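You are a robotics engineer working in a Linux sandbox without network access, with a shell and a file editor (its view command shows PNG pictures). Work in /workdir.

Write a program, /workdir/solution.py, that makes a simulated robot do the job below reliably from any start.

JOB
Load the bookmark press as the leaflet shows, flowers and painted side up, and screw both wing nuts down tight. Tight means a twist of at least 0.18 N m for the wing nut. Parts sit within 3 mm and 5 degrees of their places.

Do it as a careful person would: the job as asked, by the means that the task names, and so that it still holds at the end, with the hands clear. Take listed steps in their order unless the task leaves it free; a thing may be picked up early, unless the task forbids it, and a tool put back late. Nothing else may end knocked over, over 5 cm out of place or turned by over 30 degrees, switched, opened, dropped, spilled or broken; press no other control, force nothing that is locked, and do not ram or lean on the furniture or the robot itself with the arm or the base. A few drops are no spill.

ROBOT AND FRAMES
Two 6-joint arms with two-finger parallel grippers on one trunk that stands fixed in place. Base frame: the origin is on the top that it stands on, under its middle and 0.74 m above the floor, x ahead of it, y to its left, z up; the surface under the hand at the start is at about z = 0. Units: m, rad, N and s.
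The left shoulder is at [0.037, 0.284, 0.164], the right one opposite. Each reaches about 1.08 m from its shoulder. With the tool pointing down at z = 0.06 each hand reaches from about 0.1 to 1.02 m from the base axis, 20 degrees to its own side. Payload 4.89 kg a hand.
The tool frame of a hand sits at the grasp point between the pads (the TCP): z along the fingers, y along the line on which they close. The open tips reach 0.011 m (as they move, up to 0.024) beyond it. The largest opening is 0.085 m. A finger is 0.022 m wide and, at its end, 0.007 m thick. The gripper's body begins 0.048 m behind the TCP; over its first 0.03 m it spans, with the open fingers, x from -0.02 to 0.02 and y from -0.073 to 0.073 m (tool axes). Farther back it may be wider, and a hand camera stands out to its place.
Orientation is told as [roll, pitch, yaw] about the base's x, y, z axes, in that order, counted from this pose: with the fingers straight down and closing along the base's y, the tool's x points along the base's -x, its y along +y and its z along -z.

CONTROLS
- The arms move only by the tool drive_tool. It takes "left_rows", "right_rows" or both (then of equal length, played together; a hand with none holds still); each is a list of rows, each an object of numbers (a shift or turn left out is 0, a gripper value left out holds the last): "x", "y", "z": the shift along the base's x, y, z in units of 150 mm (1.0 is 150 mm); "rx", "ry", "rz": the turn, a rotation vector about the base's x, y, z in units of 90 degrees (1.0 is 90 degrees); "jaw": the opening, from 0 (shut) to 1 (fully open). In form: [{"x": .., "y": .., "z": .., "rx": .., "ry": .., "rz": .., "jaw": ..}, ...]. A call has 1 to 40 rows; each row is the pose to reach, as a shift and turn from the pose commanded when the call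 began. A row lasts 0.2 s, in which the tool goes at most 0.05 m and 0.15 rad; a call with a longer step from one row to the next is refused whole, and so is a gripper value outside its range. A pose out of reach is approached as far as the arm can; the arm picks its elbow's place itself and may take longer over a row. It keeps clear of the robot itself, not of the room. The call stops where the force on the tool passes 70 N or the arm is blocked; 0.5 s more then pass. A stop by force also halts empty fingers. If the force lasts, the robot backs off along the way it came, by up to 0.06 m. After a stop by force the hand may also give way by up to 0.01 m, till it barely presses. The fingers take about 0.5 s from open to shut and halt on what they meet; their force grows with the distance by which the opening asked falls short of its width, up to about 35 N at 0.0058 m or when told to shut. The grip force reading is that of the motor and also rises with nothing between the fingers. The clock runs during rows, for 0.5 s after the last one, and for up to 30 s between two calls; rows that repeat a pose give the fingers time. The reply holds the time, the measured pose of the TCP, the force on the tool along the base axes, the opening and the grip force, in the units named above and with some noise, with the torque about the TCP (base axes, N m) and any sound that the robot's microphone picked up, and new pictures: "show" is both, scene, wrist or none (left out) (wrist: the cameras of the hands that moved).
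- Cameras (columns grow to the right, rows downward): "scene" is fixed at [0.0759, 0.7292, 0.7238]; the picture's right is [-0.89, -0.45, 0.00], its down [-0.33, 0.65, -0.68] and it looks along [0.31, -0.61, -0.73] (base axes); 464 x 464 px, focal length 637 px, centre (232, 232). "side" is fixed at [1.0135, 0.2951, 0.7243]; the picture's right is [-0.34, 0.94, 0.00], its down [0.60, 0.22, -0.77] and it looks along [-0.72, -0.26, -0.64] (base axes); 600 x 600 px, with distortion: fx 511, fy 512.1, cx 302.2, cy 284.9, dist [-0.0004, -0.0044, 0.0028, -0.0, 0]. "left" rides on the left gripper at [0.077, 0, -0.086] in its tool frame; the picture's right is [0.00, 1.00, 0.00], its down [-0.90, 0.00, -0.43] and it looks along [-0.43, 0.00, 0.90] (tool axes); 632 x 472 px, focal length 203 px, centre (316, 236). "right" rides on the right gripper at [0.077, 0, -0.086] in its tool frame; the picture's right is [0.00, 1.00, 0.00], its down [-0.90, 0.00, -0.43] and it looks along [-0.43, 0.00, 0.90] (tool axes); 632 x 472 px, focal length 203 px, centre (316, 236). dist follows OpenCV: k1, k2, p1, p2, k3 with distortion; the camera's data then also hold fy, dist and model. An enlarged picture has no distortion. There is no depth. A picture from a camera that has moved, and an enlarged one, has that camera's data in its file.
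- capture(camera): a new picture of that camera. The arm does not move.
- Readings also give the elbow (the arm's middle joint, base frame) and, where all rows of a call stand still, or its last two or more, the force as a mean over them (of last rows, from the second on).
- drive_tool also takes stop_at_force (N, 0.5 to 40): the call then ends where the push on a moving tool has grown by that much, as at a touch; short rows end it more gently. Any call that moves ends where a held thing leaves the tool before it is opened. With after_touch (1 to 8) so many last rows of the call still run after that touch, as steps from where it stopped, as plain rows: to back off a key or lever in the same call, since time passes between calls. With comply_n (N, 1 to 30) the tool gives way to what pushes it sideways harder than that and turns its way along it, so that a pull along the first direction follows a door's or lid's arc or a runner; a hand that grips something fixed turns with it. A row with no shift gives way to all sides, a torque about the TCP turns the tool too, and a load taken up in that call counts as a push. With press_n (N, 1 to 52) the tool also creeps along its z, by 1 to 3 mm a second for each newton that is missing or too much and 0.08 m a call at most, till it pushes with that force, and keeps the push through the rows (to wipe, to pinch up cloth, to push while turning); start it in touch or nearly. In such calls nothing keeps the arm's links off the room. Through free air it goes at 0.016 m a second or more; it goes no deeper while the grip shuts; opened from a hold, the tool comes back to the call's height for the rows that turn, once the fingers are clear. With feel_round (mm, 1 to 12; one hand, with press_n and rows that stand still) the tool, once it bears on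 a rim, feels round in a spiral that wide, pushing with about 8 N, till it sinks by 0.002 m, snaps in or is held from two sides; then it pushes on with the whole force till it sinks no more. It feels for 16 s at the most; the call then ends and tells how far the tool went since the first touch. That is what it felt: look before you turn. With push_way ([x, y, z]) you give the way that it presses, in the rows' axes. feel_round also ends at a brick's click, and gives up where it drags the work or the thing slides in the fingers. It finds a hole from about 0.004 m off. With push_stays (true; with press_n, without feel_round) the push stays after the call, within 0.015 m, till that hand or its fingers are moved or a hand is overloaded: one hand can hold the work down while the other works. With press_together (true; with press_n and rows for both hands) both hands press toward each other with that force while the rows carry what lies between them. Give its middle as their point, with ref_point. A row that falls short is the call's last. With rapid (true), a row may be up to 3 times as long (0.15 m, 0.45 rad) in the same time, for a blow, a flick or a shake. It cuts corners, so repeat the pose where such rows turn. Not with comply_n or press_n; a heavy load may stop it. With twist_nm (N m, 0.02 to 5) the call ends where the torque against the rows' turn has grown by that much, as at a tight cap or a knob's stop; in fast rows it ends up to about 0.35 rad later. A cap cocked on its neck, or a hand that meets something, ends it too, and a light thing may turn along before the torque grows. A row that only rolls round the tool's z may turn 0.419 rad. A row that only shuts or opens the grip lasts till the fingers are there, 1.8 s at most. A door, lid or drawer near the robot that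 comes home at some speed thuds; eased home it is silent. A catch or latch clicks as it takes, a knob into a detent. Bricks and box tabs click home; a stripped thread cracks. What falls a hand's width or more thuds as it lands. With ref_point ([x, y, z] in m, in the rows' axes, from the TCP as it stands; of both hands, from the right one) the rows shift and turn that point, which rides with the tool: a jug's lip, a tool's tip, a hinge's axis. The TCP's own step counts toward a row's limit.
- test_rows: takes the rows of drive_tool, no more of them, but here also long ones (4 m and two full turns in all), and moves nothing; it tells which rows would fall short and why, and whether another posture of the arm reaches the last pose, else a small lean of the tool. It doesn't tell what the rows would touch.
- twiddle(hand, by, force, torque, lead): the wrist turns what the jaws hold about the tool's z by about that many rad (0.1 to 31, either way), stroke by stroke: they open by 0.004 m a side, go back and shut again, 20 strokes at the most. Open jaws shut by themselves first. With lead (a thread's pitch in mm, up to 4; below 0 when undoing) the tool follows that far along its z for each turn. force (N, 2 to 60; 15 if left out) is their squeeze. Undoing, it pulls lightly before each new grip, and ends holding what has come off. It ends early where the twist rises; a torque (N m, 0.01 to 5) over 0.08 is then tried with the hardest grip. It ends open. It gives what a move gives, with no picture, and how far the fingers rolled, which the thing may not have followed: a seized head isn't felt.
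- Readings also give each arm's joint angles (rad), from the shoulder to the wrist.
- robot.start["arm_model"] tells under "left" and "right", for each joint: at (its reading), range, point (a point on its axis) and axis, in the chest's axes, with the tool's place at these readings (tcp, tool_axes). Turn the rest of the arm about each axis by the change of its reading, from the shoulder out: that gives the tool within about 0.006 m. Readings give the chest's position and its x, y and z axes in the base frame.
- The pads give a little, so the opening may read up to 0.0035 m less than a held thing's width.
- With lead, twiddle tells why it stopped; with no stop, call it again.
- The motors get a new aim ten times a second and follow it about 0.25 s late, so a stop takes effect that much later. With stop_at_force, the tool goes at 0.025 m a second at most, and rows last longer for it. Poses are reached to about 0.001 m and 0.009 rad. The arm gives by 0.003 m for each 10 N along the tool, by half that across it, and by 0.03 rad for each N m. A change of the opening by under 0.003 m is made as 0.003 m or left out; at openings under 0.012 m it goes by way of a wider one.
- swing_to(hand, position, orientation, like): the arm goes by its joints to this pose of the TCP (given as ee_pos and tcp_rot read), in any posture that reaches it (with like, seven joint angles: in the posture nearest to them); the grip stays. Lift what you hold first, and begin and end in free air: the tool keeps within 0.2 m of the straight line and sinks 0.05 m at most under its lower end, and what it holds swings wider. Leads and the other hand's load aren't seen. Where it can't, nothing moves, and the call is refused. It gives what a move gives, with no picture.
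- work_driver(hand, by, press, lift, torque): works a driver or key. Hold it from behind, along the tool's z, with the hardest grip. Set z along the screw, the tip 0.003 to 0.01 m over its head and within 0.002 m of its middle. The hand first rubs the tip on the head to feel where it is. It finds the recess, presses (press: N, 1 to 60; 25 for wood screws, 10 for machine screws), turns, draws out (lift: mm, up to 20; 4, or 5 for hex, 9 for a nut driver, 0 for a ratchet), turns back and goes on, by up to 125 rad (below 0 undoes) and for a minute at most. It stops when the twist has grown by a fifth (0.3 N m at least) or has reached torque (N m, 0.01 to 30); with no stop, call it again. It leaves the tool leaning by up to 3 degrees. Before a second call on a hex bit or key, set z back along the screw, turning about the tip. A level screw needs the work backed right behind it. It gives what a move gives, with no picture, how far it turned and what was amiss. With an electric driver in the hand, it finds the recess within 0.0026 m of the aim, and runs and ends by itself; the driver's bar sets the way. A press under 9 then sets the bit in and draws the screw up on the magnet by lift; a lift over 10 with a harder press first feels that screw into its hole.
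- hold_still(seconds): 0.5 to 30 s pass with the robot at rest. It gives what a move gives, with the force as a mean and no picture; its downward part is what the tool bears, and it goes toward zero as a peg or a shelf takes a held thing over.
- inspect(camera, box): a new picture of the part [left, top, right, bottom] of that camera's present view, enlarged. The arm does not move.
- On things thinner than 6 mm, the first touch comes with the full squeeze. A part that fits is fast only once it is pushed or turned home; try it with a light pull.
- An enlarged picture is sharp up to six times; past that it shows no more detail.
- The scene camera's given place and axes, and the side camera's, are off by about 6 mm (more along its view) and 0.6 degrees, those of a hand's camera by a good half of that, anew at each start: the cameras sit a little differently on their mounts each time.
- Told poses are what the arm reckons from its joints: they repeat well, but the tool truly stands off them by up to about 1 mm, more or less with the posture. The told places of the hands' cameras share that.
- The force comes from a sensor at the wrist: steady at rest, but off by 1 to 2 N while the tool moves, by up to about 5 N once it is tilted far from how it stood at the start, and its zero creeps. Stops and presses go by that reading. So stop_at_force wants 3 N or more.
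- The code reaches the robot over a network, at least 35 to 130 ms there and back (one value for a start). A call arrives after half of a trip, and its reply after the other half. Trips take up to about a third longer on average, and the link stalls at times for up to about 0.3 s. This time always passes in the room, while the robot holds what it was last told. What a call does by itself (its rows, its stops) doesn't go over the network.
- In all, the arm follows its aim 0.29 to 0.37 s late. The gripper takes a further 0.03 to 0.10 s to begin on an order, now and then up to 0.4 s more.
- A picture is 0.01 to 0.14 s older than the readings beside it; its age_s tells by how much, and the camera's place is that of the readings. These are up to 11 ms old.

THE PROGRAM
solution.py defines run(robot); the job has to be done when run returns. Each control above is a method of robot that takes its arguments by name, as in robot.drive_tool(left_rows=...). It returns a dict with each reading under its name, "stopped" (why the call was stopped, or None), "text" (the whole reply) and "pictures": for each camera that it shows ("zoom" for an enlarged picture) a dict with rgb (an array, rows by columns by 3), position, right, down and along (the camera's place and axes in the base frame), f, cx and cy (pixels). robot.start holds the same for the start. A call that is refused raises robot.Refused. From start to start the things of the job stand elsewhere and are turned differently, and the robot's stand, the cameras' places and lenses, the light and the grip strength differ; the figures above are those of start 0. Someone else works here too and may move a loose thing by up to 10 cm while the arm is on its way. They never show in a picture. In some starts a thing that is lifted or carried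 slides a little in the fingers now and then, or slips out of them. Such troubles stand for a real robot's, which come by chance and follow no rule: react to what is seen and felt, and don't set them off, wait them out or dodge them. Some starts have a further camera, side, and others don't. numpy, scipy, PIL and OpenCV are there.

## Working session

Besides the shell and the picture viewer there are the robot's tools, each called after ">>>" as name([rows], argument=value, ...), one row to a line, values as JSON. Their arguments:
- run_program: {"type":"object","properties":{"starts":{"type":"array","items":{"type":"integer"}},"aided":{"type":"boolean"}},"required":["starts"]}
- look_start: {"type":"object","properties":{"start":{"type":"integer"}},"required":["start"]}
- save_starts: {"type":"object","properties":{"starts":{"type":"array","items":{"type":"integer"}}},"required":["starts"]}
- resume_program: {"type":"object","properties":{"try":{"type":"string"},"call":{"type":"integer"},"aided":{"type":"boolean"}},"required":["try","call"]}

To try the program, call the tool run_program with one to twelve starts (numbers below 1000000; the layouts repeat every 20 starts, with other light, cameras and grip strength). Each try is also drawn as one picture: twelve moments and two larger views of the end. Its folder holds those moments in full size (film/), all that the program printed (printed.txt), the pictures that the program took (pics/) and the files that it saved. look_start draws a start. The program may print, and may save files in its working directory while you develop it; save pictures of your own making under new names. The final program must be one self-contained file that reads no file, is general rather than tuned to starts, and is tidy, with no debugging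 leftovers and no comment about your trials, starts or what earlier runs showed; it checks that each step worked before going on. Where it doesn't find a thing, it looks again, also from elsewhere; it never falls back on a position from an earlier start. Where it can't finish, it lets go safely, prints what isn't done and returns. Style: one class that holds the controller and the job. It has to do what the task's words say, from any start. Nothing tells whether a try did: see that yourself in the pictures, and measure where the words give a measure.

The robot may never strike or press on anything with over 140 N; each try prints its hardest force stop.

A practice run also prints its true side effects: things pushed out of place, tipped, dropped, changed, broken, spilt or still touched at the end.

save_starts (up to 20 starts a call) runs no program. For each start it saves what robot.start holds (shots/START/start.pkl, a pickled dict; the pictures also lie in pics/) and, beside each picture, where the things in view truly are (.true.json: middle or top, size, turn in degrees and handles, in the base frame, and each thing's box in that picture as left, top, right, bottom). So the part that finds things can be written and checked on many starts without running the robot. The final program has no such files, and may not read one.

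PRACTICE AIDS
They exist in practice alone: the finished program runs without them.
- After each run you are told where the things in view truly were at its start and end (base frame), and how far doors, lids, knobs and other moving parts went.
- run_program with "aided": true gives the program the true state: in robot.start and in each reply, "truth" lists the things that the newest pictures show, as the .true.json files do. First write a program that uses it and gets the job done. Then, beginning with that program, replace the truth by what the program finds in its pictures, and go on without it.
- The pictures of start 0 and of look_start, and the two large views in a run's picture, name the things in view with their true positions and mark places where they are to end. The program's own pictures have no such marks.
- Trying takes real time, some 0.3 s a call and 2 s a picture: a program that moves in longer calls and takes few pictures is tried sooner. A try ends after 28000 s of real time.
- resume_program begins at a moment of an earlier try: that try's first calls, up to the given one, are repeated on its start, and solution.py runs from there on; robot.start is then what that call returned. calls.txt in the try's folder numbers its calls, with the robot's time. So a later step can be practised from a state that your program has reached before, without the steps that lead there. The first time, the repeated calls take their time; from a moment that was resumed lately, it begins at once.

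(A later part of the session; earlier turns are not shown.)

```bash
cd /workdir && sed -n 1,57p core.py && sed -n 399,675p core.py
```

```text
"""Load the bookmark press in the leaflet's order and screw both wing nuts tight.

Poses are 4 x 4 matrices in the base frame. Things are found by matching the edges of their
shapes to the pictures of the hand cameras, which are calibrated on the sheets first.
"""
import contextlib
import functools
import itertools

import cv2
import numpy as np
from numpy.linalg import inv, norm
from scipy.optimize import least_squares
from scipy.spatial.transform import Rotation

DEG = np.pi / 180
UP = np.array([0.0, 0.0, 1.0])
DOWN = np.diag([-1.0, 1.0, -1.0])
SIDE = {"left": 1, "right": -1}
TABLE = np.array([[0, 0, 1, 0]])   # a solid is given by the planes that bound it

# The layers from the base up, as the leaflet shows them.
ORDER = ("card", "pansy blotter", "card", "daisy blotter", "card", "painted board")
THICKNESS = {"base": 0.020, "card": 0.004, "pansy blotter": 0.005, "daisy blotter": 0.005, "painted board": 0.012}
# Colours as (log red/green, log blue/green), counted from the table's wood.
TINT = {"base": (0.17, -0.19), "card": (0.055, -0.06), "pansy blotter": (-0.115, 0.16), "daisy blotter": (0.04, 0.26),
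        "painted board": (-0.68, 0.22), "steel": (-0.13, 0.22), "leaflet": (-0.09, 0.14)}

BOARD_TOP, RAIL_TOP = 0.009, 0.019
SHEET_WIDTH = 0.056
BOLT_X, BOLT_TOP, THREAD_PITCH = 0.078, 0.063, 0.001
NUT_SPAN, NUT_HEIGHT = 0.032, 0.018
WING_MM = [(4.5, 1.3), (12.2, 4.8), (12.9, 5.8), (16, 14.4), (15.9, 15.7), (15.1, 17.2), (13.8, 18), (9.3, 18),
           (8.2, 17.4), (7.5, 16.2), (4.5, 5.6)]
TWIST = 0.34       # N m, well over the 0.18 that counts as tight
HOLD_DOWN = 25     # N on the nut, so that the loose press does not turn along
TRAVEL_Z = 0.12
SLACK = 0.008      # how much wider than a part the fingers open for it
NUT_OPENING = NUT_SPAN + SLACK
ARM_GIVE = (0.00015, 0.00015, 0.0003)   # m per N, with the fingers down

# Where the left hand looks from (x, y, z, yaw in degrees); the right hand mirrors it.
OVERVIEW = ((0.39, 0.15, 0.24, 0), (0.37, 0.33, 0.22, 0), (0.34, 0.26, 0.22, 110), (0.34, 0.26, 0.22, -110))
CLOSE_VIEWS = ((0.36, 0.27, 0.13, -110), (0.41, 0.24, 0.13, 0), (0.36, 0.27, 0.13, 110))
# How a sheet may lie: the height of its middle, and its slope along and across in degrees.
LEANS = ((0.016, 0, 22), (0.032, 0, 18), (0.018, 8, 0), (0.038, 17, 0), (0.02, 0, 38), (0.035, 0, 38), (0.025, 10, 18),
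         (0.025, 10, -18), (0.045, 28, 0), (0.025, 0, 54), (0.05, 0, 54), (0.028, 0, 70), (0.058, 0, 35))
LIES = [(z, 0, 0) for z in (0.025, 0.005, 0.045, 0.068)]
LIES += [(z, sign * along, sign * across) for z, along, across in LEANS for sign in (-1, 1)]
# How a nut may lie: the slope of its bore and its roll about it, in degrees. The first is upright.
NUT_ATTITUDES = [(0, 0), (180, 0), *itertools.product((30, 55, 72, 90, 115, 135, 155), (0, -19, 19, -40, 40))]
# How far a fit may move a sheet (x, y, z, and about them) that lies at a known height, about so, or anyhow.
FLAT = (0.01, 0.01, 1e-5, 1e-4, 1e-4, 0.05)
STEADY = (0.01, 0.01, 0.004, 0.02, 0.03, 0.05)
LOOSE = (0.01, 0.01, 0.01, 0.2, 0.1, 0.05)




class BookmarkPress:
    """Drives both arms through the job. A step that did not work raises RuntimeError and is tried anew."""

    def __init__(self, robot):
        self.robot, self.now = robot, robot.start
        self.arms = robot.start["arm_model"]
        self.shapes = {kind: sheet_shape(kind) for kind in ORDER}
        self.shapes.update({"press": press_shape(THICKNESS["base"]), "rest board": rest_board_shape()})
        self.nut = nut_shape()
        self.mount = {hand: inv(self.pose(hand)) @ told_pose(robot.start["pictures"][hand]) for hand in SIDE}
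        self.wood = {}            # the table's colour in each camera
        self.leaflet = None       # the middle of its foot
        self.stand = []           # the solid that the leaflet and its stand fill
        self.middle = 0.0         # y of the table's middle
        self.press = None
        self.places = {}          # kind: where the loose sheets of that kind were seen
        self.boards = {}          # hand: the pose of the rest board on its side
        self.stack = ["base"]
        self.nuts = []            # the ends of the press (-1, 1) whose bolts bear a nut
        self.tight = set()
        self.active = "left"
        self.free_rails = []      # poses on the rails that sheets have been taken from
        self.load = {}            # hand: the widths of what it holds, its pose in the tool's frame and where it may rest
        self.misses = []          # the tool's poses in the grips on a nut that have failed in a row
        self.decoys = []          # places where a nut seemed to lie, but did not
        self.last_place = None    # where the part in work was last seen, put or lost

    # ------------------------------------------------------------ readings and the arms' geometry

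    def call(self, control, **arguments):
        try:
            reply = getattr(self.robot, control)(**arguments)
        except self.robot.Refused as refusal:
            raise RuntimeError(f"{control} was refused: {refusal}") from refusal
        if "left_ee_pos" in reply:
            self.now = reply
        return reply

    def pose(self, hand):
        return frame(self.now[hand + "_ee_pos"], Rotation.from_euler("xyz", self.now[hand + "_tcp_rot"]).as_matrix() @ DOWN)

    def opening(self, hand):
        return float(np.clip(self.now[hand + "_grip_width"], 0, 0.085))

    def stack_top(self):
        return sum(THICKNESS[kind] for kind in self.stack)

    def forward(self, hand, angles):
        """The tool's pose and each joint's point and axis at these angles."""
        arm, link = self.arms[hand], frame(self.now["chest position"], np.transpose(self.now["chest axes"]))
        points, axes = [], []
        for point, axis, angle in zip(np.array(arm["point"]), np.array(arm["axis"]), angles - arm["at"]):
            points.append(apply(link, point))
            axes.append(link[:3, :3] @ axis)
            turn = rot(axis * angle)
            link = link @ frame(point - turn @ point, turn)
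        return link @ frame(arm["tcp"], np.transpose(arm["tool_axes"])), np.array(points), np.array(axes)

    def joints_for(self, hand, angles, goal):
        """The angles near these that put the tool at the goal, or None."""
        low, high = np.transpose(self.arms[hand]["range"])
        for _ in range(20):
            tool, points, axes = self.forward(hand, angles)
            miss = np.r_[goal[:3, 3] - tool[:3, 3], unrot(goal[:3, :3] @ tool[:3, :3].T)]
            if norm(miss) < 1e-3:
                return angles if np.all((angles > low + 0.02) & (angles < high - 0.02) | (low == high)) else None
            jacobian = np.vstack([np.cross(axes, tool[:3, 3] - points).T, axes.T])
            change = jacobian.T @ np.linalg.solve(jacobian @ jacobian.T + 1e-5 * np.eye(6), miss)
            angles = angles + change * min(1, 0.3 / np.abs(change).max())
        return None

    def clearance(self, hand, angles, opening):
        """The least room between the arm, as a set of balls, and the table, its sides, the leaflet and the press."""
        tool, points, _ = self.forward(hand, angles)
        half = opening / 2
        fingers = [[0, s * (half + 0.005), z, radius] for s in (-1, 1) for z, radius in ((0.005, 0.009), (-0.02, 0.013))]
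        body = [[0, s * y, z, 0.02] for s in (-1, 1) for y, z in ((half + 0.008, -0.045), (half / 2 + 0.032, -0.07))]
        body += [[0, 0, z, 0.038] for z in (-0.095, -0.125, -0.16, -0.2)] + [[0, 0, -0.242, 0.058], [0.072, 0, -0.1, 0.03]]
        balls = np.array(fingers + body)
        centres = np.r_[apply(tool, balls[:, :3]), np.linspace(points[3], points[4], 5), points[5:6]]
        radii = np.r_[balls[:, 3], [0.06] * 6]
        sides = np.where(centres[:, 0] < 0.1, 0.72 - np.abs(centres[:, 1]), 0.65 - np.abs(centres[:, 1] - self.middle))
        gaps = [(centres[:, 2] - radii)[len(fingers):] - RAIL_TOP, sides - radii]
        gaps += [(centres @ solid[:, :3].T + solid[:, 3]).max(1) - radii for solid in self.stand]
        if self.press is not None:
            solid = solids_at(prism(box(-0.1, 0.1, -0.035, 0.035), 0, self.stack_top() + 0.012), self.press)[0]
            gaps.append(((centres @ solid[:, :3].T + solid[:, 3]).max(1) - radii)[len(fingers):])
        return np.concatenate(gaps).min()

    # ------------------------------------------------------------ moving

    def route(self, hand, goals, opening=None, step=0.04):
        """Row poses through the goals that keep within the joints' ranges and off the room, or None."""
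        opening = self.opening(hand) if opening is None else opening
        for long_way in (False, True):
            angles, path = np.array(self.now[hand + "_joint angles"]), [self.pose(hand)]
            least = min(0, self.clearance(hand, angles, opening) - 0.001)
            for goal in goals:
                high = min(path[-1][2, 3], goal[2, 3]) > TRAVEL_Z - 0.015
                legs = between(path[-1], goal, step, long_way and high and gap(path[-1], goal)[1] > 0.3)
                long_way = long_way and len(legs) < 22
                path += legs
            for pose in path[1:]:
                angles = self.joints_for(hand, angles, pose)
                if angles is None or self.clearance(hand, angles, opening) < least:
                    break
            else:
                return path[1:]
        return None

    @staticmethod
    def rows(start, path):
        rows, last = [], np.zeros(3)
        for pose in path:
            turn = unrot(pose[:3, :3] @ start[:3, :3].T)
            last = turn if norm(turn - last) < np.pi else turn * (1 - 2 * np.pi / norm(turn))
            move = np.r_[(pose[:3, 3] - start[:3, 3]) / 0.15, last / (np.pi / 2)]
            rows.append(dict(zip(("x", "y", "z", "rx", "ry", "rz"), move.tolist())))
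        return rows

    def from_base(self, place):
        """The level vector from the nearer arm's base to a place."""
        return min(((place - arm["point"][0]) * [1, 1, 0] for arm in self.arms.values()), key=norm)

    def plan(self, hand, goal, *further, opening=None):
        """A path over the things on the table to the goal, from which the further poses can be reached, or None."""
        def thinned(poses, count):
            return poses[::-1][::len(poses) // count + 1][::-1]

        start, outward = self.pose(hand), self.from_base(goal[:3, 3])
        rise, above = (shifted(pose, UP * max(0, TRAVEL_Z - pose[2, 3])) for pose in (start, goal))
        hub = tool_at([0.36, 0.18 * SIDE[hand], 0.25])
        margin = [shifted(pose, -0.005 * outward / norm(outward)) for pose in (above, goal)]
        for goals in ([rise, above, goal], [rise, hub, above, goal]):
            path = self.route(hand, goals + list(further), opening)
            if path:
                end = 1 + next(i for i, pose in enumerate(path) if max(gap(pose, goal)) < 1e-6)
                rows = self.rows(start, thinned(path[:end], 26) + margin + thinned(path[end:], 12))
                if not any("short" in key for key in self.call("test_rows", **{hand + "_rows": rows})):
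                    return path[:end]
        return None

    def follow(self, hand, path, **options):
        """Drive along a path; True if the call was stopped."""
        start, path = self.pose(hand), path + path[-1:]
        for i in range(0, len(path), 40):
            if self.call("drive_tool", **{hand + "_rows": self.rows(start, path[i:i + 40])}, **options)["stopped"]:
                return True
            start = path[i:i + 40][-1]
        distance, angle = gap(self.pose(hand), path[-1])
        if distance > 0.008 or angle > 0.05:
            raise RuntimeError(f"the {hand} hand fell short of its goal")
        return False

    def go(self, hand, path):
        if path is None:
            raise RuntimeError(f"the {hand} hand has no clear way")
        if self.follow(hand, path):
            raise RuntimeError(self.now["stopped"])

    def travel(self, hand, goal):
        self.go(hand, self.plan(hand, goal))

    def move(self, hand, goal):
        self.go(hand, self.route(hand, [goal]))

    def rise(self, hand, height):
        self.move(hand, shifted(self.pose(hand), UP * max(0, height - self.pose(hand)[2, 3])))

    def settle(self, hand, goal):
        """Move, then take out what the joints' play leaves over."""
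        for _ in range(4):
            self.move(hand, goal)
            distance, angle = gap(self.pose(hand), goal)
            if distance < 0.0003 and angle < 0.003:
                break

    def lower(self, hand, goal, gently=0.008, force=3):
        """Go straight to the goal, slowly at the end; True if a touch ended it."""
        start = self.pose(hand)
        near = shifted(goal, (start - goal)[:3, 3] * gently / max(gap(start, goal)[0], gently))
        return self.follow(hand, between(start, near, 0.004) + between(near, goal, 0.001), stop_at_force=force)

    def turn(self, hand, angle, pace, sink=0.0, **options):
        """Turn the hand about the vertical; True if the call was stopped."""
        steps = np.linspace(0, 1, int(abs(angle) / pace) + 2)[1:]
        rows = [{"rz": float(angle * t / (np.pi / 2)), "z": float(-sink * t / 0.15)} for t in steps]
        return bool(self.call("drive_tool", **{hand + "_rows": rows}, **options)["stopped"])

    def ease_off(self, hand):
        """Give way to the force on the hand, so that it does not spring when it opens."""
        give = np.array(self.now[hand + "_ft_force"]) * ARM_GIVE
        if norm(give) > 0.0008:
            self.call("drive_tool", **{hand + "_rows": [dict(zip("xyz", (give / 0.15).tolist()))] * 2})

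    def grip(self, hand, opening):
        self.call("drive_tool", **{hand + "_rows": [{"jaw": opening / 0.085}] * 2})
        return self.opening(hand)

    def park(self, hand, tucked=False):
        """Raise the hand out of the way; tucked in, the arm also leaves room for the other hand round its base."""
        side = SIDE[hand]
        rests = [tool_at([0.13, 0.15 * side, 0.64], -70 * DEG * side)] + [tool_at([0.38, 0.33 * side, 0.45])] * (not tucked)
        if all(gap(self.pose(hand), rest)[0] > 0.02 for rest in rests):
            self.travel(hand, rests[-1])

    def choose(self, hand, place=(0, 0)):
        """Give this hand the table, for work at this place."""
        self.park("right" if hand == "left" else "left", place[0] < 0.3 and place[1] * SIDE[hand] < -0.1)
        self.active = hand
        return hand

    def hands_for(self, place):
        return sorted(SIDE, key=lambda hand: -SIDE[hand] * place[1] - 0.1 * (hand == self.active))

    def take_hold(self, hand, part, widths, rests=()):
        """Shut the fingers slowly on a part whose width is in this range, and lift it. Returns its pose in the hand."""
        held, openings = inv(self.pose(hand)) @ part, np.arange(widths[0] - 0.003, self.opening(hand) - 0.003, 0.0034)
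        self.call("drive_tool", **{hand + "_rows": [{"jaw": float(opening / 0.085)} for opening in openings[::-1]]})
        self.load[hand] = {"widths": widths, "held": held, "rests": [*rests, part]}
        self.check_grip(hand)
        self.rise(hand, TRAVEL_Z)
        self.check_grip(hand)
        return held

    def holds(self, hand):
        return hand in self.load and self.load[hand]["widths"][0] < self.opening(hand) < self.load[hand]["widths"][1]

    def check_grip(self, hand):
        if not self.holds(hand):
            raise RuntimeError(f"the {hand} hand does not hold its part")

    def release(self, hand):
        """Open the fingers clear of the part, and note where it is left."""
        self.last_place = apply(self.pose(hand), self.load.pop(hand)["held"][:3, 3])
        self.grip(hand, float(np.clip(self.opening(hand) + 0.014, 0.042, 0.085)))

    def put_back(self, hand):
        """Lower the held part onto the first of its resting places that the hand can reach."""
        for rest, turn in itertools.product(self.load[hand]["rests"], (0, np.pi)):
            tool = rest @ level(0, 0, 0, turn) @ inv(self.load[hand]["held"])
            path = self.plan(hand, shifted(tool, 0.035 * UP), tool)
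            if path:
                self.go(hand, path)
                self.lower(hand, tool, 0.02)
                return
        self.lower(hand, shifted(self.pose(hand), UP * (0.02 - self.pose(hand)[2, 3])))

    def let_go(self, hand):
        """Put down what the hand still holds, open and rise."""
        with contextlib.suppress(RuntimeError):
            if self.holds(hand):
                self.put_back(hand)
        if hand in self.load:
            self.release(hand)
        elif self.opening(hand) < 0.04:
            self.ease_off(hand)
            self.grip(hand, 0.042)
        self.rise(hand, TRAVEL_Z)

    def persist(self, tries, step, *arguments):
        """Do a step; after a mishap, free the hands and do it anew."""
        for left in reversed(range(tries)):
            try:
                return step(*arguments)
            except RuntimeError:
                for hand in SIDE:
                    with contextlib.suppress(RuntimeError):
                        self.let_go(hand)
                if not left:
                    raise

    # ------------------------------------------------------------ looking

    def view(self, hand, picture):
```

```bash
cd /workdir && sed -n 1095,1446p core.py
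```

```text
    # ------------------------------------------------------------ the nuts

    def steel_spots(self, views):
        """Places of small grey things on the table and on the press, the likeliest first."""
        found = []
        for on_press in (False, True):
            middle, grey, count = np.array([0.35, self.middle, 0.01 + on_press * self.stack_top()]), 0, 1e-3
            for view in views:
                image, valid, points = top_view(view, middle, 0.6, 0.003)
                valid &= norm(points[..., :2] - view["camera"][:2, 3], axis=2) < 0.38
                tints = chroma(image) - self.wood[view["hand"]]
                grey, count = grey + valid * np.exp(-0.5 * (norm(tints - TINT["steel"], axis=2) / 0.1) ** 2), count + valid
            grey = (grey / count).astype(np.float32)
            spots = cv2.GaussianBlur(grey, (0, 0), 2) - 1.5 * cv2.GaussianBlur(grey, (0, 0), 8)
            peaks = (spots == cv2.dilate(spots, np.ones((13, 13)))) & (spots > 0.04)
            for place, strength in zip(points[peaks], spots[peaks]):
                ahead, aside = apply(inv(self.leaflet), place)[:2]
                off_press = np.max(np.abs(apply(inv(self.press), place))[:2] - (0.1, 0.035))
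                on_table = place[0] > 0.05 and abs(place[1] - self.middle) < 0.57 and ahead < 0.19 * (abs(aside) > 0.22)
                if on_table and (off_press < 0) == on_press:
                    found.append((strength * (1 if off_press > 0.015 else 0.3), place))
        return [place for _, place in sorted(found, key=lambda spot: -spot[0])[:16]]

    def best_nut(self, views, starts, freedom):
        return max((fit(views, self.nut, start, freedom, 0.0015) for start in starts),
                   key=lambda result: result[1], default=(None, 0))

    def examine(self, place, attitudes):
        """(pose, support) of what looks most like a nut near this place, from two enlarged pictures."""
        guesses = [frame(place, rot(UP * yaw * DEG) @ rot([slope * DEG, 0, 0]) @ rot(UP * roll * DEG))
                   for slope, roll in attitudes for yaw in range(0, 360 if slope % 180 else 180, 12)]
        views, zooms, sightings = [], [], []
        for view in self.look_twice(place):
            views.append(view)
            zooms.append(self.magnify(view, place, 0.08))
            matches = itertools.islice(search(zooms[-1], self.nut, guesses, 0.02, 0.0007), 16)
            fits = [fit(zooms[-1:], self.nut, match, (0.005,) * 3 + (0.2,) * 3, 0.0015) for match in matches]
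            sightings.append([pose for pose, _ in sorted(fits, key=lambda result: -result[1])[:4]])
        starts, eyes = [], [zoom["camera"][:3, 3] for zoom in zooms]
        for pair in itertools.product(*sightings):
            rays = np.column_stack([pose[:3, 3] - eye for pose, eye in zip(pair, eyes)])
            lengths = np.linalg.lstsq(rays * [1, -1], eyes[1] - eyes[0], rcond=None)[0]
            starts += [frame((sum(eyes) + rays @ lengths) / 2, pose[:3, :3]) for pose in pair]
        self.see_board(views, place)
        return self.best_nut(zooms, starts, (0.005,) * 3 + (0.2,) * 3)

    def find_nut(self):
        """The pose of a nut that is not yet on its way down a bolt, looked for where it was last and then all over."""
        def places():
            """Yield where to look, and what support ends the search there."""
            if self.last_place is not None:
                below = self.last_place * [1, 1, 0]
                yield below + UP * (0.008 + lift_over(below[None], self.clutter())), 0.4
            views = [view for hand in self.hands_for([0, 0]) for view in self.survey(hand, OVERVIEW)]
            self.see_press(views[::len(OVERVIEW)])
            yield from zip(self.steel_spots(views), itertools.count(0.52, -0.02))

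        best, best_support = None, 0
        for place, enough in places():
            nut, support = self.examine(place, NUT_ATTITUDES)
            if support > 0.4 and all(norm(nut[:3, 3] - self.bolt(end)) > 0.015 for end in self.nuts):
                afloat = room(apply(nut, self.nut["edges"][:, 0]), self.clutter())
                support *= 0.8 ** sum(norm(nut[:3, 3] - decoy) < 0.025 for decoy in self.decoys)
                if abs(afloat) < 0.0035 and support > best_support:
                    best, best_support = shifted(nut, -afloat * UP), support
            if best_support > enough:
                break
        if best is None:
            raise RuntimeError("no loose wing nut was found")
        self.last_place = best[:3, 3]
        return best

    @staticmethod
    def ways_to_set_down(held):
        """(cost, yaw, pitch), best first: leave the nut standing, or else lying on its boss where it is easily had."""
        pitches = np.arange(-20, 71, 3)
        slopes = np.arccos(np.clip(held[0, 2] * np.sin(pitches * DEG) - held[2, 2] * np.cos(pitches * DEG), -1, 1)) / DEG
        return sorted((abs(pitch) / 10 + (slope + abs(yaw) / 3 if slope < 37 else 140 + 2 * abs(slope - 94) - abs(yaw) / 3),
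                       yaw * DEG, pitch * DEG) for pitch, slope in zip(pitches, slopes) for yaw in (0, -90, 90))

    def nut_pinches(self, nut):
        """(cost, tool's pose) of the pinches across the wing tips that the hand has room for, the best first."""
        solids, reach, pinches = self.clutter(), finger_reach(NUT_OPENING), []
        tips = apply(nut, [[[x * NUT_SPAN / 2, y * 0.001, 0.006] for y in (-1, 1)] for x in (-1, 1)])
        for side, skew, pitch in itertools.product((-1, 1), (0, -10, 10), (0, -10, -20, 20, 35, 50)):
            roll, choices = -side * np.arcsin(nut[2, 0]), []
            axes = tool_at([0, 0, 0], heading(nut) + (90 * side + skew) * DEG, pitch * DEG, roll - np.clip(roll, -0.35, 0.35))
            for offset in (0, -0.002, 0.002, -0.004, 0.004, -0.006, 0.006):
                tool = shifted(axes, tips.mean((0, 1)) - apply(axes, [offset, 0, reach - 0.004]))
                points = apply(tool, gripper_points(NUT_OPENING))
                tool = shifted(tool, UP * max(lift_over(points, solids), -np.ptp(tips[..., 2].mean(1)) / 2))
                x, _, z = apply(inv(tool), tips).T
                overlap = np.minimum(0.009 - np.abs(x), reach - z).max(0).min()
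                choices.append((overlap - abs(offset) / 10, tool))
            overlap, tool = max(choices, key=lambda choice: choice[0])
            held = inv(tool) @ nut
            effort = -100 if held[2, 2] < -np.cos(5 * DEG) else self.ways_to_set_down(held)[0][0]
            risk = 3 * abs(skew) + abs(pitch) / 3 + 100 * np.exp(-max(overlap, 0) / 0.0012)
            pinches += [(effort + risk * (1 + len(self.misses)), tool)] * int(overlap > 0.0005)
        return sorted(pinches, key=lambda pinch: pinch[0])

    def nut_grabs(self, nut):
        """(cost, tool's pose) of grips on any part of a nut, also leaning away from the arm's base, the best first."""
        solids, body, outward = self.clutter(), apply(nut, self.nut["edges"][:, 0]), self.from_base(nut[:3, 3])
        grabs = []
        for yaw, lean in itertools.product(range(0, 360, 15), (0, 16, 32)):
            axes = frame(axes=rot(np.cross(UP, outward) / norm(outward) * lean * DEG)) @ tool_at([0, 0, 0], yaw * DEG)
            choices = []
            for offset in np.linspace(-0.009, 0.009, 7):
                tool = shifted(axes, nut[:3, 3] - apply(axes, [offset, 0, finger_reach(NUT_OPENING) - 0.007]))
                tool = shifted(tool, UP * max(lift_over(apply(tool, gripper_points(NUT_OPENING)), solids), -0.004))
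                x, y, z = apply(inv(tool), body).T
                share = np.mean((np.abs(x) < 0.01) & (z < finger_reach(NUT_OPENING) - 0.001))
                choices.append((share * (np.abs(y).max() < NUT_OPENING / 2 - 0.0015), tool))
            share, tool = max(choices, key=lambda choice: choice[0])
            grabs += [(lean - 200 * share, tool)] * int(share > 0.2)
        return sorted(grabs, key=lambda grab: grab[0])

    def nut_grips(self, nut):
        """Lists of about equally good grips on a nut: pinches before grabs, and what has just failed last."""
        ranks = {}
        for kind, grips in enumerate((self.nut_pinches(nut), self.nut_grabs(nut))):
            for cost, tool in grips:
                failed = sum(gap(tool, miss)[0] < 0.015 and abs(tool[:3, 1] @ miss[:3, 1]) > 0.8 for miss in self.misses)
                ranks.setdefault((failed, kind, (cost - grips[0][0]) // 60), []).append(tool)
        return [ranks[rank] for rank in sorted(ranks)]

    def take_nut(self, nut):
        """Grip a nut and lift it. Returns the hand and the nut's pose in the tool's frame."""
        place = nut[:3, 3]
        for hand, tool in itertools.chain(*(itertools.product(self.hands_for(place), grips) for grips in self.nut_grips(nut))):
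            path = self.plan(self.choose(hand, place), shifted(tool, 0.04 * UP), tool, opening=NUT_OPENING)
            if path:
                break
        else:
            self.decoys.append(place)
            raise RuntimeError("the wing nut is out of reach")
        self.grip(hand, NUT_OPENING)
        self.go(hand, path)
        zoom = self.magnify(self.look(hand), place, 0.05)
        starts = [nut, *itertools.islice(search(zoom, self.nut, [nut], 0.005, 0.0005), 2)]
        seen, support = self.best_nut([zoom], starts, (0.0007,) * 3 + (0.03,) * 3)
        self.misses.append(tool)
        if support < 0.36:
            self.decoys.append(place)
            raise RuntimeError("the wing nut is no longer where it was")
        tool = shifted(tool, (seen - nut)[:3, 3])
        self.settle(hand, shifted(tool, 0.016 * UP))
        self.lower(hand, shifted(tool, -0.002 * UP))
        if self.pose(hand)[2, 3] > tool[2, 3] + 0.0035:
            raise RuntimeError("the fingers met something beside the wing nut")
        held = self.take_hold(hand, seen, (0.009, NUT_SPAN + 0.004))
        self.misses = []
        with contextlib.suppress(RuntimeError):
            held = self.see_held_nut(self.look(hand), held, 0.5)
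        return hand, held

    def ready_for_bolt(self, hand, held):
        """Whether the hand has the nut upright and by its wing tips."""
        return held[2, 2] < -np.cos(5 * DEG) and self.opening(hand) > NUT_SPAN - 0.004

    def set_down(self, hand, held):
        """Put the held nut on the hand's rest board, standing if the hand can lean far enough."""
        points = np.r_[apply(held, self.nut["edges"][:, 0]), finger_corners(NUT_SPAN)]
        spots = apply(self.boards[hand], grid([-0.008], SIDE[hand] * np.array([0.084, 0.034])))
        for (_, yaw, pitch), spot in itertools.product(self.ways_to_set_down(held), spots):
            tool = tool_at([0, 0, 0], yaw, pitch)
            tool = shifted(tool, [*(spot - apply(tool, held[:3, 3]))[:2], BOARD_TOP - apply(tool, points)[:, 2].min()])
            path = self.plan(hand, shifted(tool, 0.025 * UP), tool)
            if path:
                break
        else:
            raise RuntimeError("there is no room to set the wing nut down")
        self.go(hand, path)
        self.lower(hand, shifted(tool, -0.012 * UP), 0.017)
        self.check_grip(hand)
        self.release(hand)
        self.rise(hand, TRAVEL_Z)

    def see_held_nut(self, view, held, least_support=0.3):
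        """The held nut's pose in the tool's frame, measured anew."""
        self.check_grip(view["hand"])
        tool = self.pose(view["hand"])
        zoom = self.magnify(view, apply(tool, held[:3, 3]), 0.04)
        guesses = [tool @ frame(held[:3, 3], rot([0, pitch * DEG, 0]) @ held[:3, :3]) for pitch in range(-20, 21, 10)]
        starts = [tool @ held, *itertools.islice(search(zoom, self.nut, guesses, 0.008, 0.0004), 4)]
        nut, support = self.best_nut([zoom], starts, (0.003, 0.003, 0.001, 0.1, 0.02, 0.05))
        if support < least_support:
            raise RuntimeError("the wing nut is not seen in the hand")
        return inv(tool) @ nut

    def stroke_start(self, hand, end):
        """A yaw from which this hand can turn half a turn and a little more over the bolt, or None."""
        place = self.bolt(end) + 0.023 * UP
        for yaw in np.array([95, 60, 130, 25, 160, -10]) * DEG:
            sweep = [tool_at(place, yaw - turn) for turn in (0, 1.7, 3.4)]
            if self.plan(hand, tool_at([*place[:2], TRAVEL_Z], yaw), *sweep, opening=0.042):
                return yaw
        return None

    def start_thread(self, hand, held):
        """Set the upright nut on a free bolt and give it its first half turn."""
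        for end in sorted({-1, 1} - set(self.nuts), key=lambda end: -self.bolt(end)[1] * SIDE[hand]):
            yaw = self.stroke_start(hand, end)
            if yaw is not None:
                break
        else:
            raise RuntimeError("the free bolt is out of reach")
        for attempt in range(4):
            heights = (0.1,) * (attempt > 0) + (0, 0.1, 0, 0.18, 0)
            (top,), held = self.sight_bolts(hand, lambda: tool_at([*self.bolt(end)[:2], TRAVEL_Z + 0.01], yaw), [end],
                                            lambda view: self.see_held_nut(view, held), heights)
            if not self.ready_for_bolt(hand, held):
                return self.set_down(hand, held)
            tool = tool_at([0, 0, 0], yaw)
            tool = shifted(tool, top - apply(tool @ held, [0, 0, -NUT_HEIGHT / 2]))
            self.settle(hand, shifted(tool, 0.004 * UP))
            touched = self.lower(hand, shifted(tool, -0.007 * UP), 0.011)
            if touched and self.pose(hand)[2, 3] < tool[2, 3] - 0.0015:
                axis = (self.pose(hand)[:3, :3] @ held[:3, 3]).tolist()
                self.turn(hand, -np.pi, 0.2, press_n=3, twist_nm=0.12, ref_point=axis)
                self.check_grip(hand)
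                self.ease_off(hand)
                self.release(hand)
                self.rise(hand, TRAVEL_Z)
                self.last_place = None
                self.nuts.append(end)
                return None
        raise RuntimeError("the wing nut did not go onto the bolt")

    def see_nut_on_bolt(self, end):
        """The pose of the nut on this bolt. If it is gone, the bolt counts as free again."""
        for _ in range(2):
            nut, support = self.examine(self.bolt(end) + 0.003 * UP, NUT_ATTITUDES[:1])
            if support < 0.4 or norm((nut[:3, 3] - self.bolt(end))[:2]) > 0.002:
                self.see_press(list(self.look_twice(self.press[:3, 3])))
            if support > 0.4 and norm((nut[:3, 3] - self.bolt(end))[:2]) < 0.005:
                return nut
        self.tight.discard(end)
        if self.see_bolt(self.look(self.active), end) is not None:
            self.nuts.remove(end)
        raise RuntimeError("the wing nut is not seen on its bolt")

    def grip_wings(self, hand):
        if not 0.0015 < self.grip(hand, 0) < 0.007:
            raise RuntimeError("the fingers do not hold the wings")

    def screw_down(self, hand, nut, top_yaw, seated):
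        """Grip the wings by their faces, run the nut down stroke by stroke and tighten it."""
        yaw, end_yaw = top_yaw - (top_yaw - heading(nut)) % np.pi, top_yaw - np.pi - 0.2
        place = nut[:3, 3] + UP * (0.0018 + finger_reach(0.003))
        self.grip(hand, 0.042)
        self.travel(hand, tool_at(place + 0.02 * UP, yaw))
        self.settle(hand, tool_at(place + 0.012 * UP, yaw))
        if self.lower(hand, tool_at(place, yaw)):
            raise RuntimeError("the fingers met something above the wing nut")
        unloaded, free_run = self.now[hand + "_moment"][2], nut[2, 3] - NUT_HEIGHT / 2 - self.stack_top()
        self.grip_wings(hand)
        slack = 0
        for _ in range(90):
            yaw += wrap(lean_and_yaw(self.pose(hand))[1] - yaw)
            if yaw - end_yaw < 0.15:
                self.ease_off(hand)
                self.grip(hand, 0.042)
                self.turn(hand, np.pi, 0.4)
                self.grip_wings(hand)
                yaw += np.pi
            elif not seated:
                angle = yaw - end_yaw - 0.05
                sink = angle / (2 * np.pi) * THREAD_PITCH
                seated = self.turn(hand, -angle, 0.3 if free_run > 0.002 else 0.12, sink, twist_nm=0.09)
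                yaw, free_run, slack = yaw - angle / 2, free_run - sink, 0
            else:
                self.turn(hand, -0.1, 0.1, press_n=HOLD_DOWN)
                twist = self.now[hand + "_moment"][2] - unloaded
                if twist >= TWIST:
                    self.ease_off(hand)
                    self.grip(hand, 0.042)
                    self.rise(hand, TRAVEL_Z)
                    return
                slack += twist < 0.08
                seated = slack < 4
                if not seated:
                    self.ease_off(hand)
        raise RuntimeError("the wing nut does not come tight")

    def tighten(self, end):
        """Screw the nut on this bolt tight, and see that it sits on the board."""
        nut = self.see_nut_on_bolt(end)
        for hand in self.hands_for(nut[:3, 3]):
            yaw = self.stroke_start(self.choose(hand), end)
            if yaw is not None:
                break
        else:
            raise RuntimeError("the wing nut on the bolt is out of reach")
        self.screw_down(hand, nut, yaw, end in self.tight)
        self.tight.discard(end)
        if self.see_nut_on_bolt(end)[2, 3] - NUT_HEIGHT / 2 > self.stack_top() + 0.002:
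            raise RuntimeError("the wing nut has stopped above the board")
        self.tight.add(end)

    def fasten(self):
        """Bring one more nut onto a bolt, standing it up first if need be, and screw it tight."""
        for _ in range(6):
            for end in set(self.nuts) - self.tight:
                return self.tighten(end)
            nut = self.find_nut()
            perched = [end for end in (-1, 1) if norm((nut[:3, 3] - self.bolt(end))[:2]) < 0.003 and tilt(nut) < 8 * DEG]
            if perched:
                self.nuts += perched
                self.last_place = None
                continue
            hand, held = self.take_nut(nut)
            if self.ready_for_bolt(hand, held):
                self.start_thread(hand, held)
            else:
                self.set_down(hand, held)
        raise RuntimeError("the wing nut could not be stood up")

    # ------------------------------------------------------------ the job

    def run(self):
        try:
            for hand in SIDE:
                self.rise(hand, 0.34)
            self.persist(3, self.take_stock)
            for kind in ORDER:
                self.last_place = None
                if self.places[kind]:
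                    self.free_rails.insert(0, self.places[kind].pop())
                    self.last_place = self.free_rails[0][:3, 3]
                self.persist(12, self.lay, kind)
            self.last_place = None
            while len(self.tight) < 2:
                self.persist(12, self.fasten)
            self.persist(3, self.tighten, self.nuts[0])
        except RuntimeError as trouble:
            print(f"Stopped: {trouble}.")
        try:
            for hand in SIDE:
                self.let_go(hand)
                self.park(hand)
        except RuntimeError as trouble:
            print(f"The hands are not parked: {trouble}.")
        left = [f"lay the {kind}" for kind in ORDER[len(self.stack) - 1:]]
        left += ["screw a wing nut tight"] * (2 - len(self.tight))
        print("Not done: " + ", ".join(left) + "." if left else "The press is loaded and both wing nuts are tight.")


def run(robot):
    BookmarkPress(robot).run()
```

```bash
cd /workdir && cat dev.py | head -120; cat lg.py nl.py; python3 nl.py 038_start5 | head -60
```

```text
# ======== development wrapper (not part of the final program)
import pickle, time, traceback, os, sys
_fit=fit
LOG=open('log.txt','w'); TESTS=open('tests.txt','w')
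def log(*a):
    print(*a,file=LOG); LOG.flush()
def brief(x):
    if isinstance(x,np.ndarray):
        if x.shape==(4,4):
            if x[2,2]<-0.1 or True:
                return f"[{x[0,3]*1000:.1f} {x[1,3]*1000:.1f} {x[2,3]*1000:.1f} h{heading(x)/DEG:.1f} t{tilt(x)/DEG:.1f}]"
        return np.array2string(x,precision=4,suppress_small=True,threshold=20).replace('\n','')
    if isinstance(x,dict): return '<view>' if 'image' in x else '<dict>'
    if isinstance(x,(list,tuple)): return '('+' '.join(brief(y) for y in x[:6])+')'
    if isinstance(x,(float,np.floating)): return f'{x:.4g}'
    if callable(x): return '<f>'
    return str(x)
class Dev(BookmarkPress):
    depth=0; ncall=0; nimg=0; npic=0; fits=[]
    def call(self,control,**k):
        r=super().call(control,**k)
        if control=='test_rows' and any('short' in x for x in r): print('TEST',self.now['clock'],r['text'][:300].replace('\n',' | '),file=TESTS,flush=True)
        if control!='test_rows':
            notes=[l for l in r['text'].split('\n') if l and not l.startswith(('left_','right_','chest','clock','stops so far')) and 'joints allow' not in l] if 'left_ee_pos' in r else []
            h='left' if 'left_rows' in k else 'right'
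            if control=='drive_tool' and (r['stopped'] or notes or len(k)>1): log('  '*self.depth,'.',r['clock'],{a:b for a,b in k.items() if 'rows' not in a},(r['stopped'] or '').split(';')[0][:70].replace('the force on the tool changed','F').replace('stopped in ',''),r[h+'_ee_pos'],r[h+'_tcp_rot'][2],'F',r[h+'_ft_force'],'Mz',r[h+'_moment'][2],'w',r[h+'_grip_width'],[n[:100] for n in notes if not n.startswith('stopped')])
        for t in r.get('truth') or []:
            if any(w in t['name'] for w in ('nut','press b','card','blotter')) and r.get('pictures') and control=='capture':
                key=(t['name'],tuple(t['centre']),t['yaw'],t['tilt'])
                if key not in self.seen and t['centre'][2]<0.075: self.seen.add(key); log('  '*self.depth,'  TRUTH',*key)
        return r
    seen=set(); nsp=0
    def spot_sheet(self,views,kind,place,radius):
        r=super().spot_sheet(views,kind,place,radius)
        T=self.now.get('truth')
        if T and (r is None or tilt(r)>0.12 or r[2,3]<0.012) and self.nsp<12:
            vs=[dict(v,image=cv2.imencode('.png',np.clip(v['image']+.5,0,255).astype(np.uint8))[1]) for v in views]
            pickle.dump(dict(views=vs,kind=kind,place=place,truth=T,press=self.press,stack=list(self.stack),wood=self.wood,stand=self.stand,found=r),open(f'spot{self.nsp:02d}.pkl','wb')); self.nsp+=1
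        return r
    def save(self,name,items):
        for views,shape,pose,sup in items:
            for v in views[-2:]:
                im=np.clip(v['image'][...,::-1],0,255).astype(np.uint8).copy()
                X,_=outline(shape,pose,v['camera'][:3,3])
                for u in project(v,X[in_sight(v,X)]): cv2.circle(im,tuple(np.round(u*4).astype(int)),3,(0,255,0),-1,cv2.LINE_AA,2)
                cv2.putText(im,f'{name} {sup:.2f} t{self.now["clock"]:.0f}',(5,22),0,0.7,(0,0,255),2)
                cv2.imwrite(f'o{self.nimg:03d}_{name}.jpg',im); self.nimg+=1
def fit(views,shape,guess,freedom,reach=0.003):
    r=_fit(views,shape,guess,freedom,reach); Dev.fits.append((views,shape,r[0],r[1])); return r
def traced(name,pic):
    f=getattr(BookmarkPress,name)
    def g(self,*a,**k):
        quiet=name in('find_slabs','best_nut','see_bolt','see_press','bolt_in_hole','see_held_sheet','see_held_nut','steel_spots','stroke_start','seated')
        if not quiet: log('  '*self.depth,self.now['clock'],name,*map(brief,a))
        self.depth+=1; n=len(Dev.fits)
        try: r=f(self,*a,**k)
        except RuntimeError as e:
            self.depth-=1
            if not getattr(e,'told',0):
                e.told=1; log('  '*self.depth,'!!!',self.now['clock'],name,e); TROUBLE.append(f"{self.now['clock']:.0f} {name}: {e}")
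                F=Dev.fits[n:]
                if F and pic: self.save('X'+name,[max(F,key=lambda x:x[3])])
            raise
        self.depth-=1
        F=Dev.fits[n:]
        sup=sorted((round(float(x[3]),2) for x in F),reverse=True)[:4]
        mute=name=='find_slabs' and (self.leaflet is None or not r or self.depth>2 or a[1]=='press') or (name=='seated' and not r and not F)
        if (r is not None or quiet) and not mute: log('  '*self.depth,'->',name,a[1] if name=='find_slabs' else '',brief(r),sup if pic or name=='see_press' else '',brief(self.press) if name=='see_press' else '')
        if F and pic and not mute and (r is not None and len(r) if name=='find_slabs' else True): self.save(name,[F[-1] if name=='see_held_sheet' else max(F,key=lambda x:x[3])])
        if self.depth<=1: del Dev.fits[:]
        return r
    setattr(Dev,name,g)
TROUBLE=[]
for n in 'take_stock lay find_sheet take_sheet slip_on draw_clear put_back seated fasten find_nut examine take_nut set_down start_thread see_nut_on_bolt screw_down tighten see_press steel_spots stroke_start'.split(): traced(n,False)
def _np(self,nut):
    r=BookmarkPress.nut_pinches(self,nut); log('  '*self.depth,'pinches',len(r),[(round(c),round(tilt(inv(t)@nut)/DEG)) for c,t in r[:4]],'roll',round(np.arcsin(nut[2,0])/DEG)); return r
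Dev.nut_pinches=_np
def _sb(self,views,place):
    n=len(Dev.fits); BookmarkPress.see_board(self,views,place)
    if Dev.fits[n:]: log('  '*self.depth,'see_board',[round(float(x[3]),2) for x in Dev.fits[n:]],[brief(b@level(-0.033,0,0)) for b in self.boards.values()])
    del Dev.fits[n:]
Dev.see_board=_sb
def _th(self,hand,*a):
    t=self.now['clock']
    try: return BookmarkPress.take_hold(self,hand,*a)
    finally: log('  '*self.depth,'HOLD',self.now[hand+'_grip_width'],self.now[hand+'_grasp_force'],round(self.now['clock']-t,1))
Dev.take_hold=_th
for n in 'find_slabs best_nut see_bolt see_held_sheet see_held_nut'.split(): traced(n,True)
def run(robot):
    d=Dev(robot); t=time.process_time()
    try: d.run()
    except Exception: log(traceback.format_exc()); print(traceback.format_exc()[-600:])
    log('mount',{h:(m[:3,3]*1000).round(1).tolist() for h,m in d.mount.items()},'boards',[brief(b@level(-0.033,0,0)) for b in d.boards.values()],'leaflet',brief(d.leaflet),'cpu',time.process_time()-t)
    print('; '.join(t.replace('the held thing left the tool','SLIP').replace('stopped in ','')[:50] for t in TROUBLE)[:330])
import sys,re
f,a,b=sys.argv[1],float(sys.argv[2]),float(sys.argv[3]); w=int(sys.argv[4]) if len(sys.argv)>4 else 150
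t=0
for l in open(f'runs/{f}/log.txt'):
    m=re.match(r'\s*(?:\. |!!! )?(\d+\.\d) ',l)
    if m: t=float(m.group(1))
    if a<=t<=b: print(l.rstrip().strip()[:w])
import sys,re
# nut-phase digest
for run in sys.argv[1:]:
    on=False; print('==',run)
    for l in open(f'runs/{run}/log.txt'):
        s=l.strip()
        if ' fasten' in s: on=True
        if not on: continue
        m=re.match(r'([\d.]+) (take_nut|set_down|start_thread|tighten|draw_clear|put_back) ?(.*)',s)
        if m: print(m.group(1).split('.')[0],m.group(2),m.group(3)[:52],end=' ' if m.group(2)=='take_nut' else '\n')
        elif s.startswith('pinches'): print(s[8:40].split(')')[0]+')',s[s.index('roll'):],end=' | ')
        elif s.startswith('HOLD'): print(s[:12],end=' | ')
        elif s.startswith('!!!') or s.startswith('DROP'): print(s[:70])
== 038_start5
435 take_nut [218.2 -127.6 10.5 h9.2 t55.9] 0 [] roll -37) roll -37 | HOLD 0.0273  | !!! 457.7 see_held_nut the wing nut is not seen in the hand
457 set_down right [8.7 -0.2 11.9 h-98.9 t124.1]
479 take_nut [365.3 -315.6 18.0 h98.1 t0.6] 36 [(-96, 179) roll 0 | HOLD 0.0319  | 503 start_thread right [-0.8 0.1 22.8 h-89.6 t179.1]
528 tighten 1
736 take_nut [383.4 487.1 6.8 h82.6 t90.1] 36 [(16, 110) roll 0 | HOLD 0.0319  | 758 set_down left [-2.5 0.0 20.2 h-90.0 t111.0]
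782 take_nut [335.4 399.8 18.0 h89.9 t0.9] 36 [(-96, 179) roll 0 | HOLD 0.0319  | 801 start_thread left [0.8 0.0 23.3 h89.7 t179.6]
821 tighten -1
978 tighten 1
```

```bash
cd /workdir && python3 lg.py 038_start5 528 740 190 | grep -v "best_nut\|see_board\|examine" | head -90
```

```text
528.0 tighten 1
528.0 see_nut_on_bolt 1
TRUTH corrugated card (0.289, 0.061, 0.04) -22.0 0
TRUTH corrugated card (0.29, 0.062, 0.022) -22.0 0
TRUTH daisy blotter (0.29, 0.061, 0.035) -21.0 0
TRUTH corrugated card (0.289, 0.061, 0.031) -22.0 0
TRUTH painted press board (0.29, 0.061, 0.048) -22.0 0
TRUTH wing nut (0.363, 0.033, 0.068) 5.0 0
-> see_nut_on_bolt  [362.6 32.9 67.7 h5.0 t0.7]
-> stroke_start  1.658
535.9 screw_down right [362.6 32.9 67.7 h5.0 t0.7] 1.658 False
. 548.9 {'stop_at_force': 3}  [0.3632, 0.033, 0.0934] 0.091 F [-0.8, 0.3, -0.2] Mz 0.04 w 0.0425 []
. 552.4 {'twist_nm': 0.09}  [0.3628, 0.0329, 0.0932] -1.636 F [-1.3, 0.1, 0.1] Mz 0.04 w 0.0031 []
. 560.9 {'twist_nm': 0.09}  [0.3629, 0.0334, 0.0925] -1.635 F [-0.5, 0.2, 0.3] Mz 0.05 w 0.0031 []
. 571.3 {'twist_nm': 0.09}  [0.3627, 0.033, 0.0921] -1.628 F [-1.3, -0.2, 0.3] Mz 0.05 w 0.0031 []
. 579.5 {'twist_nm': 0.09}  [0.3628, 0.0336, 0.0913] -1.639 F [-0.5, 0.6, 0.2] Mz 0.07 w 0.0031 []
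. 587.3 {'twist_nm': 0.09}  [0.3628, 0.0339, 0.0906] -1.637 F [-0.5, 0.8, 0.1] Mz 0.05 w 0.0031 []
. 595.4 {'twist_nm': 0.09}  [0.3625, 0.0336, 0.091] -1.635 F [-1.0, 0.8, 0.7] Mz 0.06 w 0.0031 []
. 607.5 {'twist_nm': 0.09}  [0.3627, 0.0337, 0.0904] -1.634 F [-0.6, 0.2, -0.3] Mz 0.04 w 0.0031 []
. 620.6 {'twist_nm': 0.09}  [0.3627, 0.0333, 0.0891] -1.636 F [-0.6, 0.2, -0.1] Mz 0.04 w 0.0031 []
. 631.9 {'twist_nm': 0.09}  [0.3623, 0.0329, 0.0896] -1.635 F [-1.1, 0.5, -0.2] Mz 0.05 w 0.0031 []
. 643.1 {'twist_nm': 0.09}  [0.3626, 0.0333, 0.0889] -1.63 F [-0.5, 0.1, 0.1] Mz 0.03 w 0.0031 []
. 654.2 {'twist_nm': 0.09}  [0.3628, 0.0332, 0.0882] -1.636 F [-3.5, -0.4, 0.7] Mz 0.06 w 0.0031 []
. 663.8 {'twist_nm': 0.09} row 16 (right hand): the torque grew by the amount asked [0.3626, 0.0328, 0.0877] -0.171 F [-1.0, 0.1, -0.1] Mz -0.09 w 0.0031 []
. 665.1 {'press_n': 25}  [0.3627, 0.0329, 0.0877] -0.262 F [-5.8, -5.5, 25.2] Mz 0.15 w 0.0031 []
. 666.3 {'press_n': 25}  [0.3627, 0.0329, 0.0877] -0.36 F [-6.1, -5.0, 25.1] Mz 0.18 w 0.0031 []
. 667.5 {'press_n': 25}  [0.3627, 0.0329, 0.0876] -0.465 F [-6.2, -4.9, 24.8] Mz 0.21 w 0.0031 []
. 668.7 {'press_n': 25}  [0.3627, 0.0329, 0.0876] -0.559 F [-5.9, -5.4, 24.7] Mz 0.28 w 0.0031 []
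. 669.8 {'press_n': 25}  [0.3628, 0.033, 0.0876] -0.658 F [-6.2, -5.1, 24.5] Mz 0.3 w 0.0031 []
. 670.9 {'press_n': 25}  [0.3628, 0.0331, 0.0876] -0.758 F [-6.2, -4.9, 24.8] Mz 0.33 w 0.0037 []
. 672.0 {'press_n': 25}  [0.3628, 0.0331, 0.0876] -0.853 F [-5.8, -5.3, 24.7] Mz 0.37 w 0.0037 []
. 673.2 {'press_n': 25}  [0.3628, 0.0332, 0.0875] -0.953 F [-5.9, -5.1, 24.8] Mz 0.42 w 0.0037 []
677.1 see_nut_on_bolt 1
TRUTH bookmark press base (0.291, 0.063, 0.031) 158.0 0
TRUTH corrugated card (0.29, 0.063, 0.04) -22.0 0
TRUTH pansy blotter (0.29, 0.063, 0.026) -22.0 0
TRUTH corrugated card (0.291, 0.063, 0.022) -22.0 0
TRUTH daisy blotter (0.29, 0.063, 0.035) -22.0 0
TRUTH corrugated card (0.29, 0.063, 0.031) -22.0 0
TRUTH painted press board (0.291, 0.063, 0.048) -23.0 0
TRUTH wing nut (0.363, 0.033, 0.063) 126.0 0
-> see_nut_on_bolt  [363.0 33.5 62.7 h125.3 t1.0]
684.6 fasten
684.6 find_nut
-> see_press  True [0.66, 0.66, 0.66, 0.62] [291.0 62.6 0.0 h-22.4 t0.0]
-> steel_spots  ([0.38   0.4816 0.01  ] [0.293  0.0676 0.064 ] [0.284  0.0106 0.01  ] [ 0.083  -0.4814  0.01  ] [0.083  0.4846 0.01  ] [ 0.086  -0.3674  0.01  ])
-> find_nut  [383.4 487.1 6.8 h82.6 t90.1]
736.4 take_nut [383.4 487.1 6.8 h82.6 t90.1]
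pinches 36 [(16, 110), (22, 100), (29, 90), (47, 140)] roll 0
```

```bash
cd /workdir && for s in 15 16 0 2 5 6; do echo == $s; awk '/^ *[0-9]+\.[0-9] /{t=$1; if ($2=="lay"||$2=="tighten"||$2=="start_thread"||$2=="screw_down") step=$2} /TRUTH bookmark press/{print t, step, $5,$6,$7,$8}' runs/038_start$s/log.txt | head -14; done
```

```text
== 15
2.2  (0.273, 0.019, 0.031) 37.0
1013.2 screw_down (0.271, 0.021, 0.031) 35.0
1519.0 screw_down (0.271, 0.02, 0.031) 34.0
1569.0 screw_down (0.271, 0.019, 0.031) 34.0
== 16
2.4  (0.294, 0.111, 0.031) 143.0
736.1 screw_down (0.292, 0.11, 0.031) 142.0
1013.5 screw_down (0.293, 0.115, 0.031) 138.0
1057.1 screw_down (0.292, 0.115, 0.031) 137.0
== 0
2.6  (0.322, 0.044, 0.031) 18.0
103.5 lay (0.322, 0.045, 0.031) 18.0
562.5 tighten (0.322, 0.045, 0.031) 19.0
707.1 screw_down (0.321, 0.049, 0.031) 16.0
992.7 screw_down (0.322, 0.048, 0.031) 15.0
1042.7 screw_down (0.322, 0.05, 0.031) 13.0
== 2
2.5  (0.371, 0.034, 0.031) 104.0
755.7 screw_down (0.369, 0.033, 0.031) 103.0
1040.7 screw_down (0.37, 0.034, 0.031) 103.0
1081.2 screw_down (0.37, 0.034, 0.031) 102.0
== 5
2.5  (0.29, 0.061, 0.031) 159.0
677.1 screw_down (0.291, 0.063, 0.031) 158.0
970.2 screw_down (0.29, 0.058, 0.031) 154.0
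1016.4 screw_down (0.291, 0.059, 0.031) 153.0
== 6
2.4  (0.324, -0.051, 0.031) 126.0
533.5 tighten (0.324, -0.052, 0.031) 126.0
689.2 screw_down (0.322, -0.053, 0.031) 125.0
1000.4 screw_down (0.323, -0.053, 0.031) 123.0
1046.7 screw_down (0.322, -0.054, 0.031) 123.0
```

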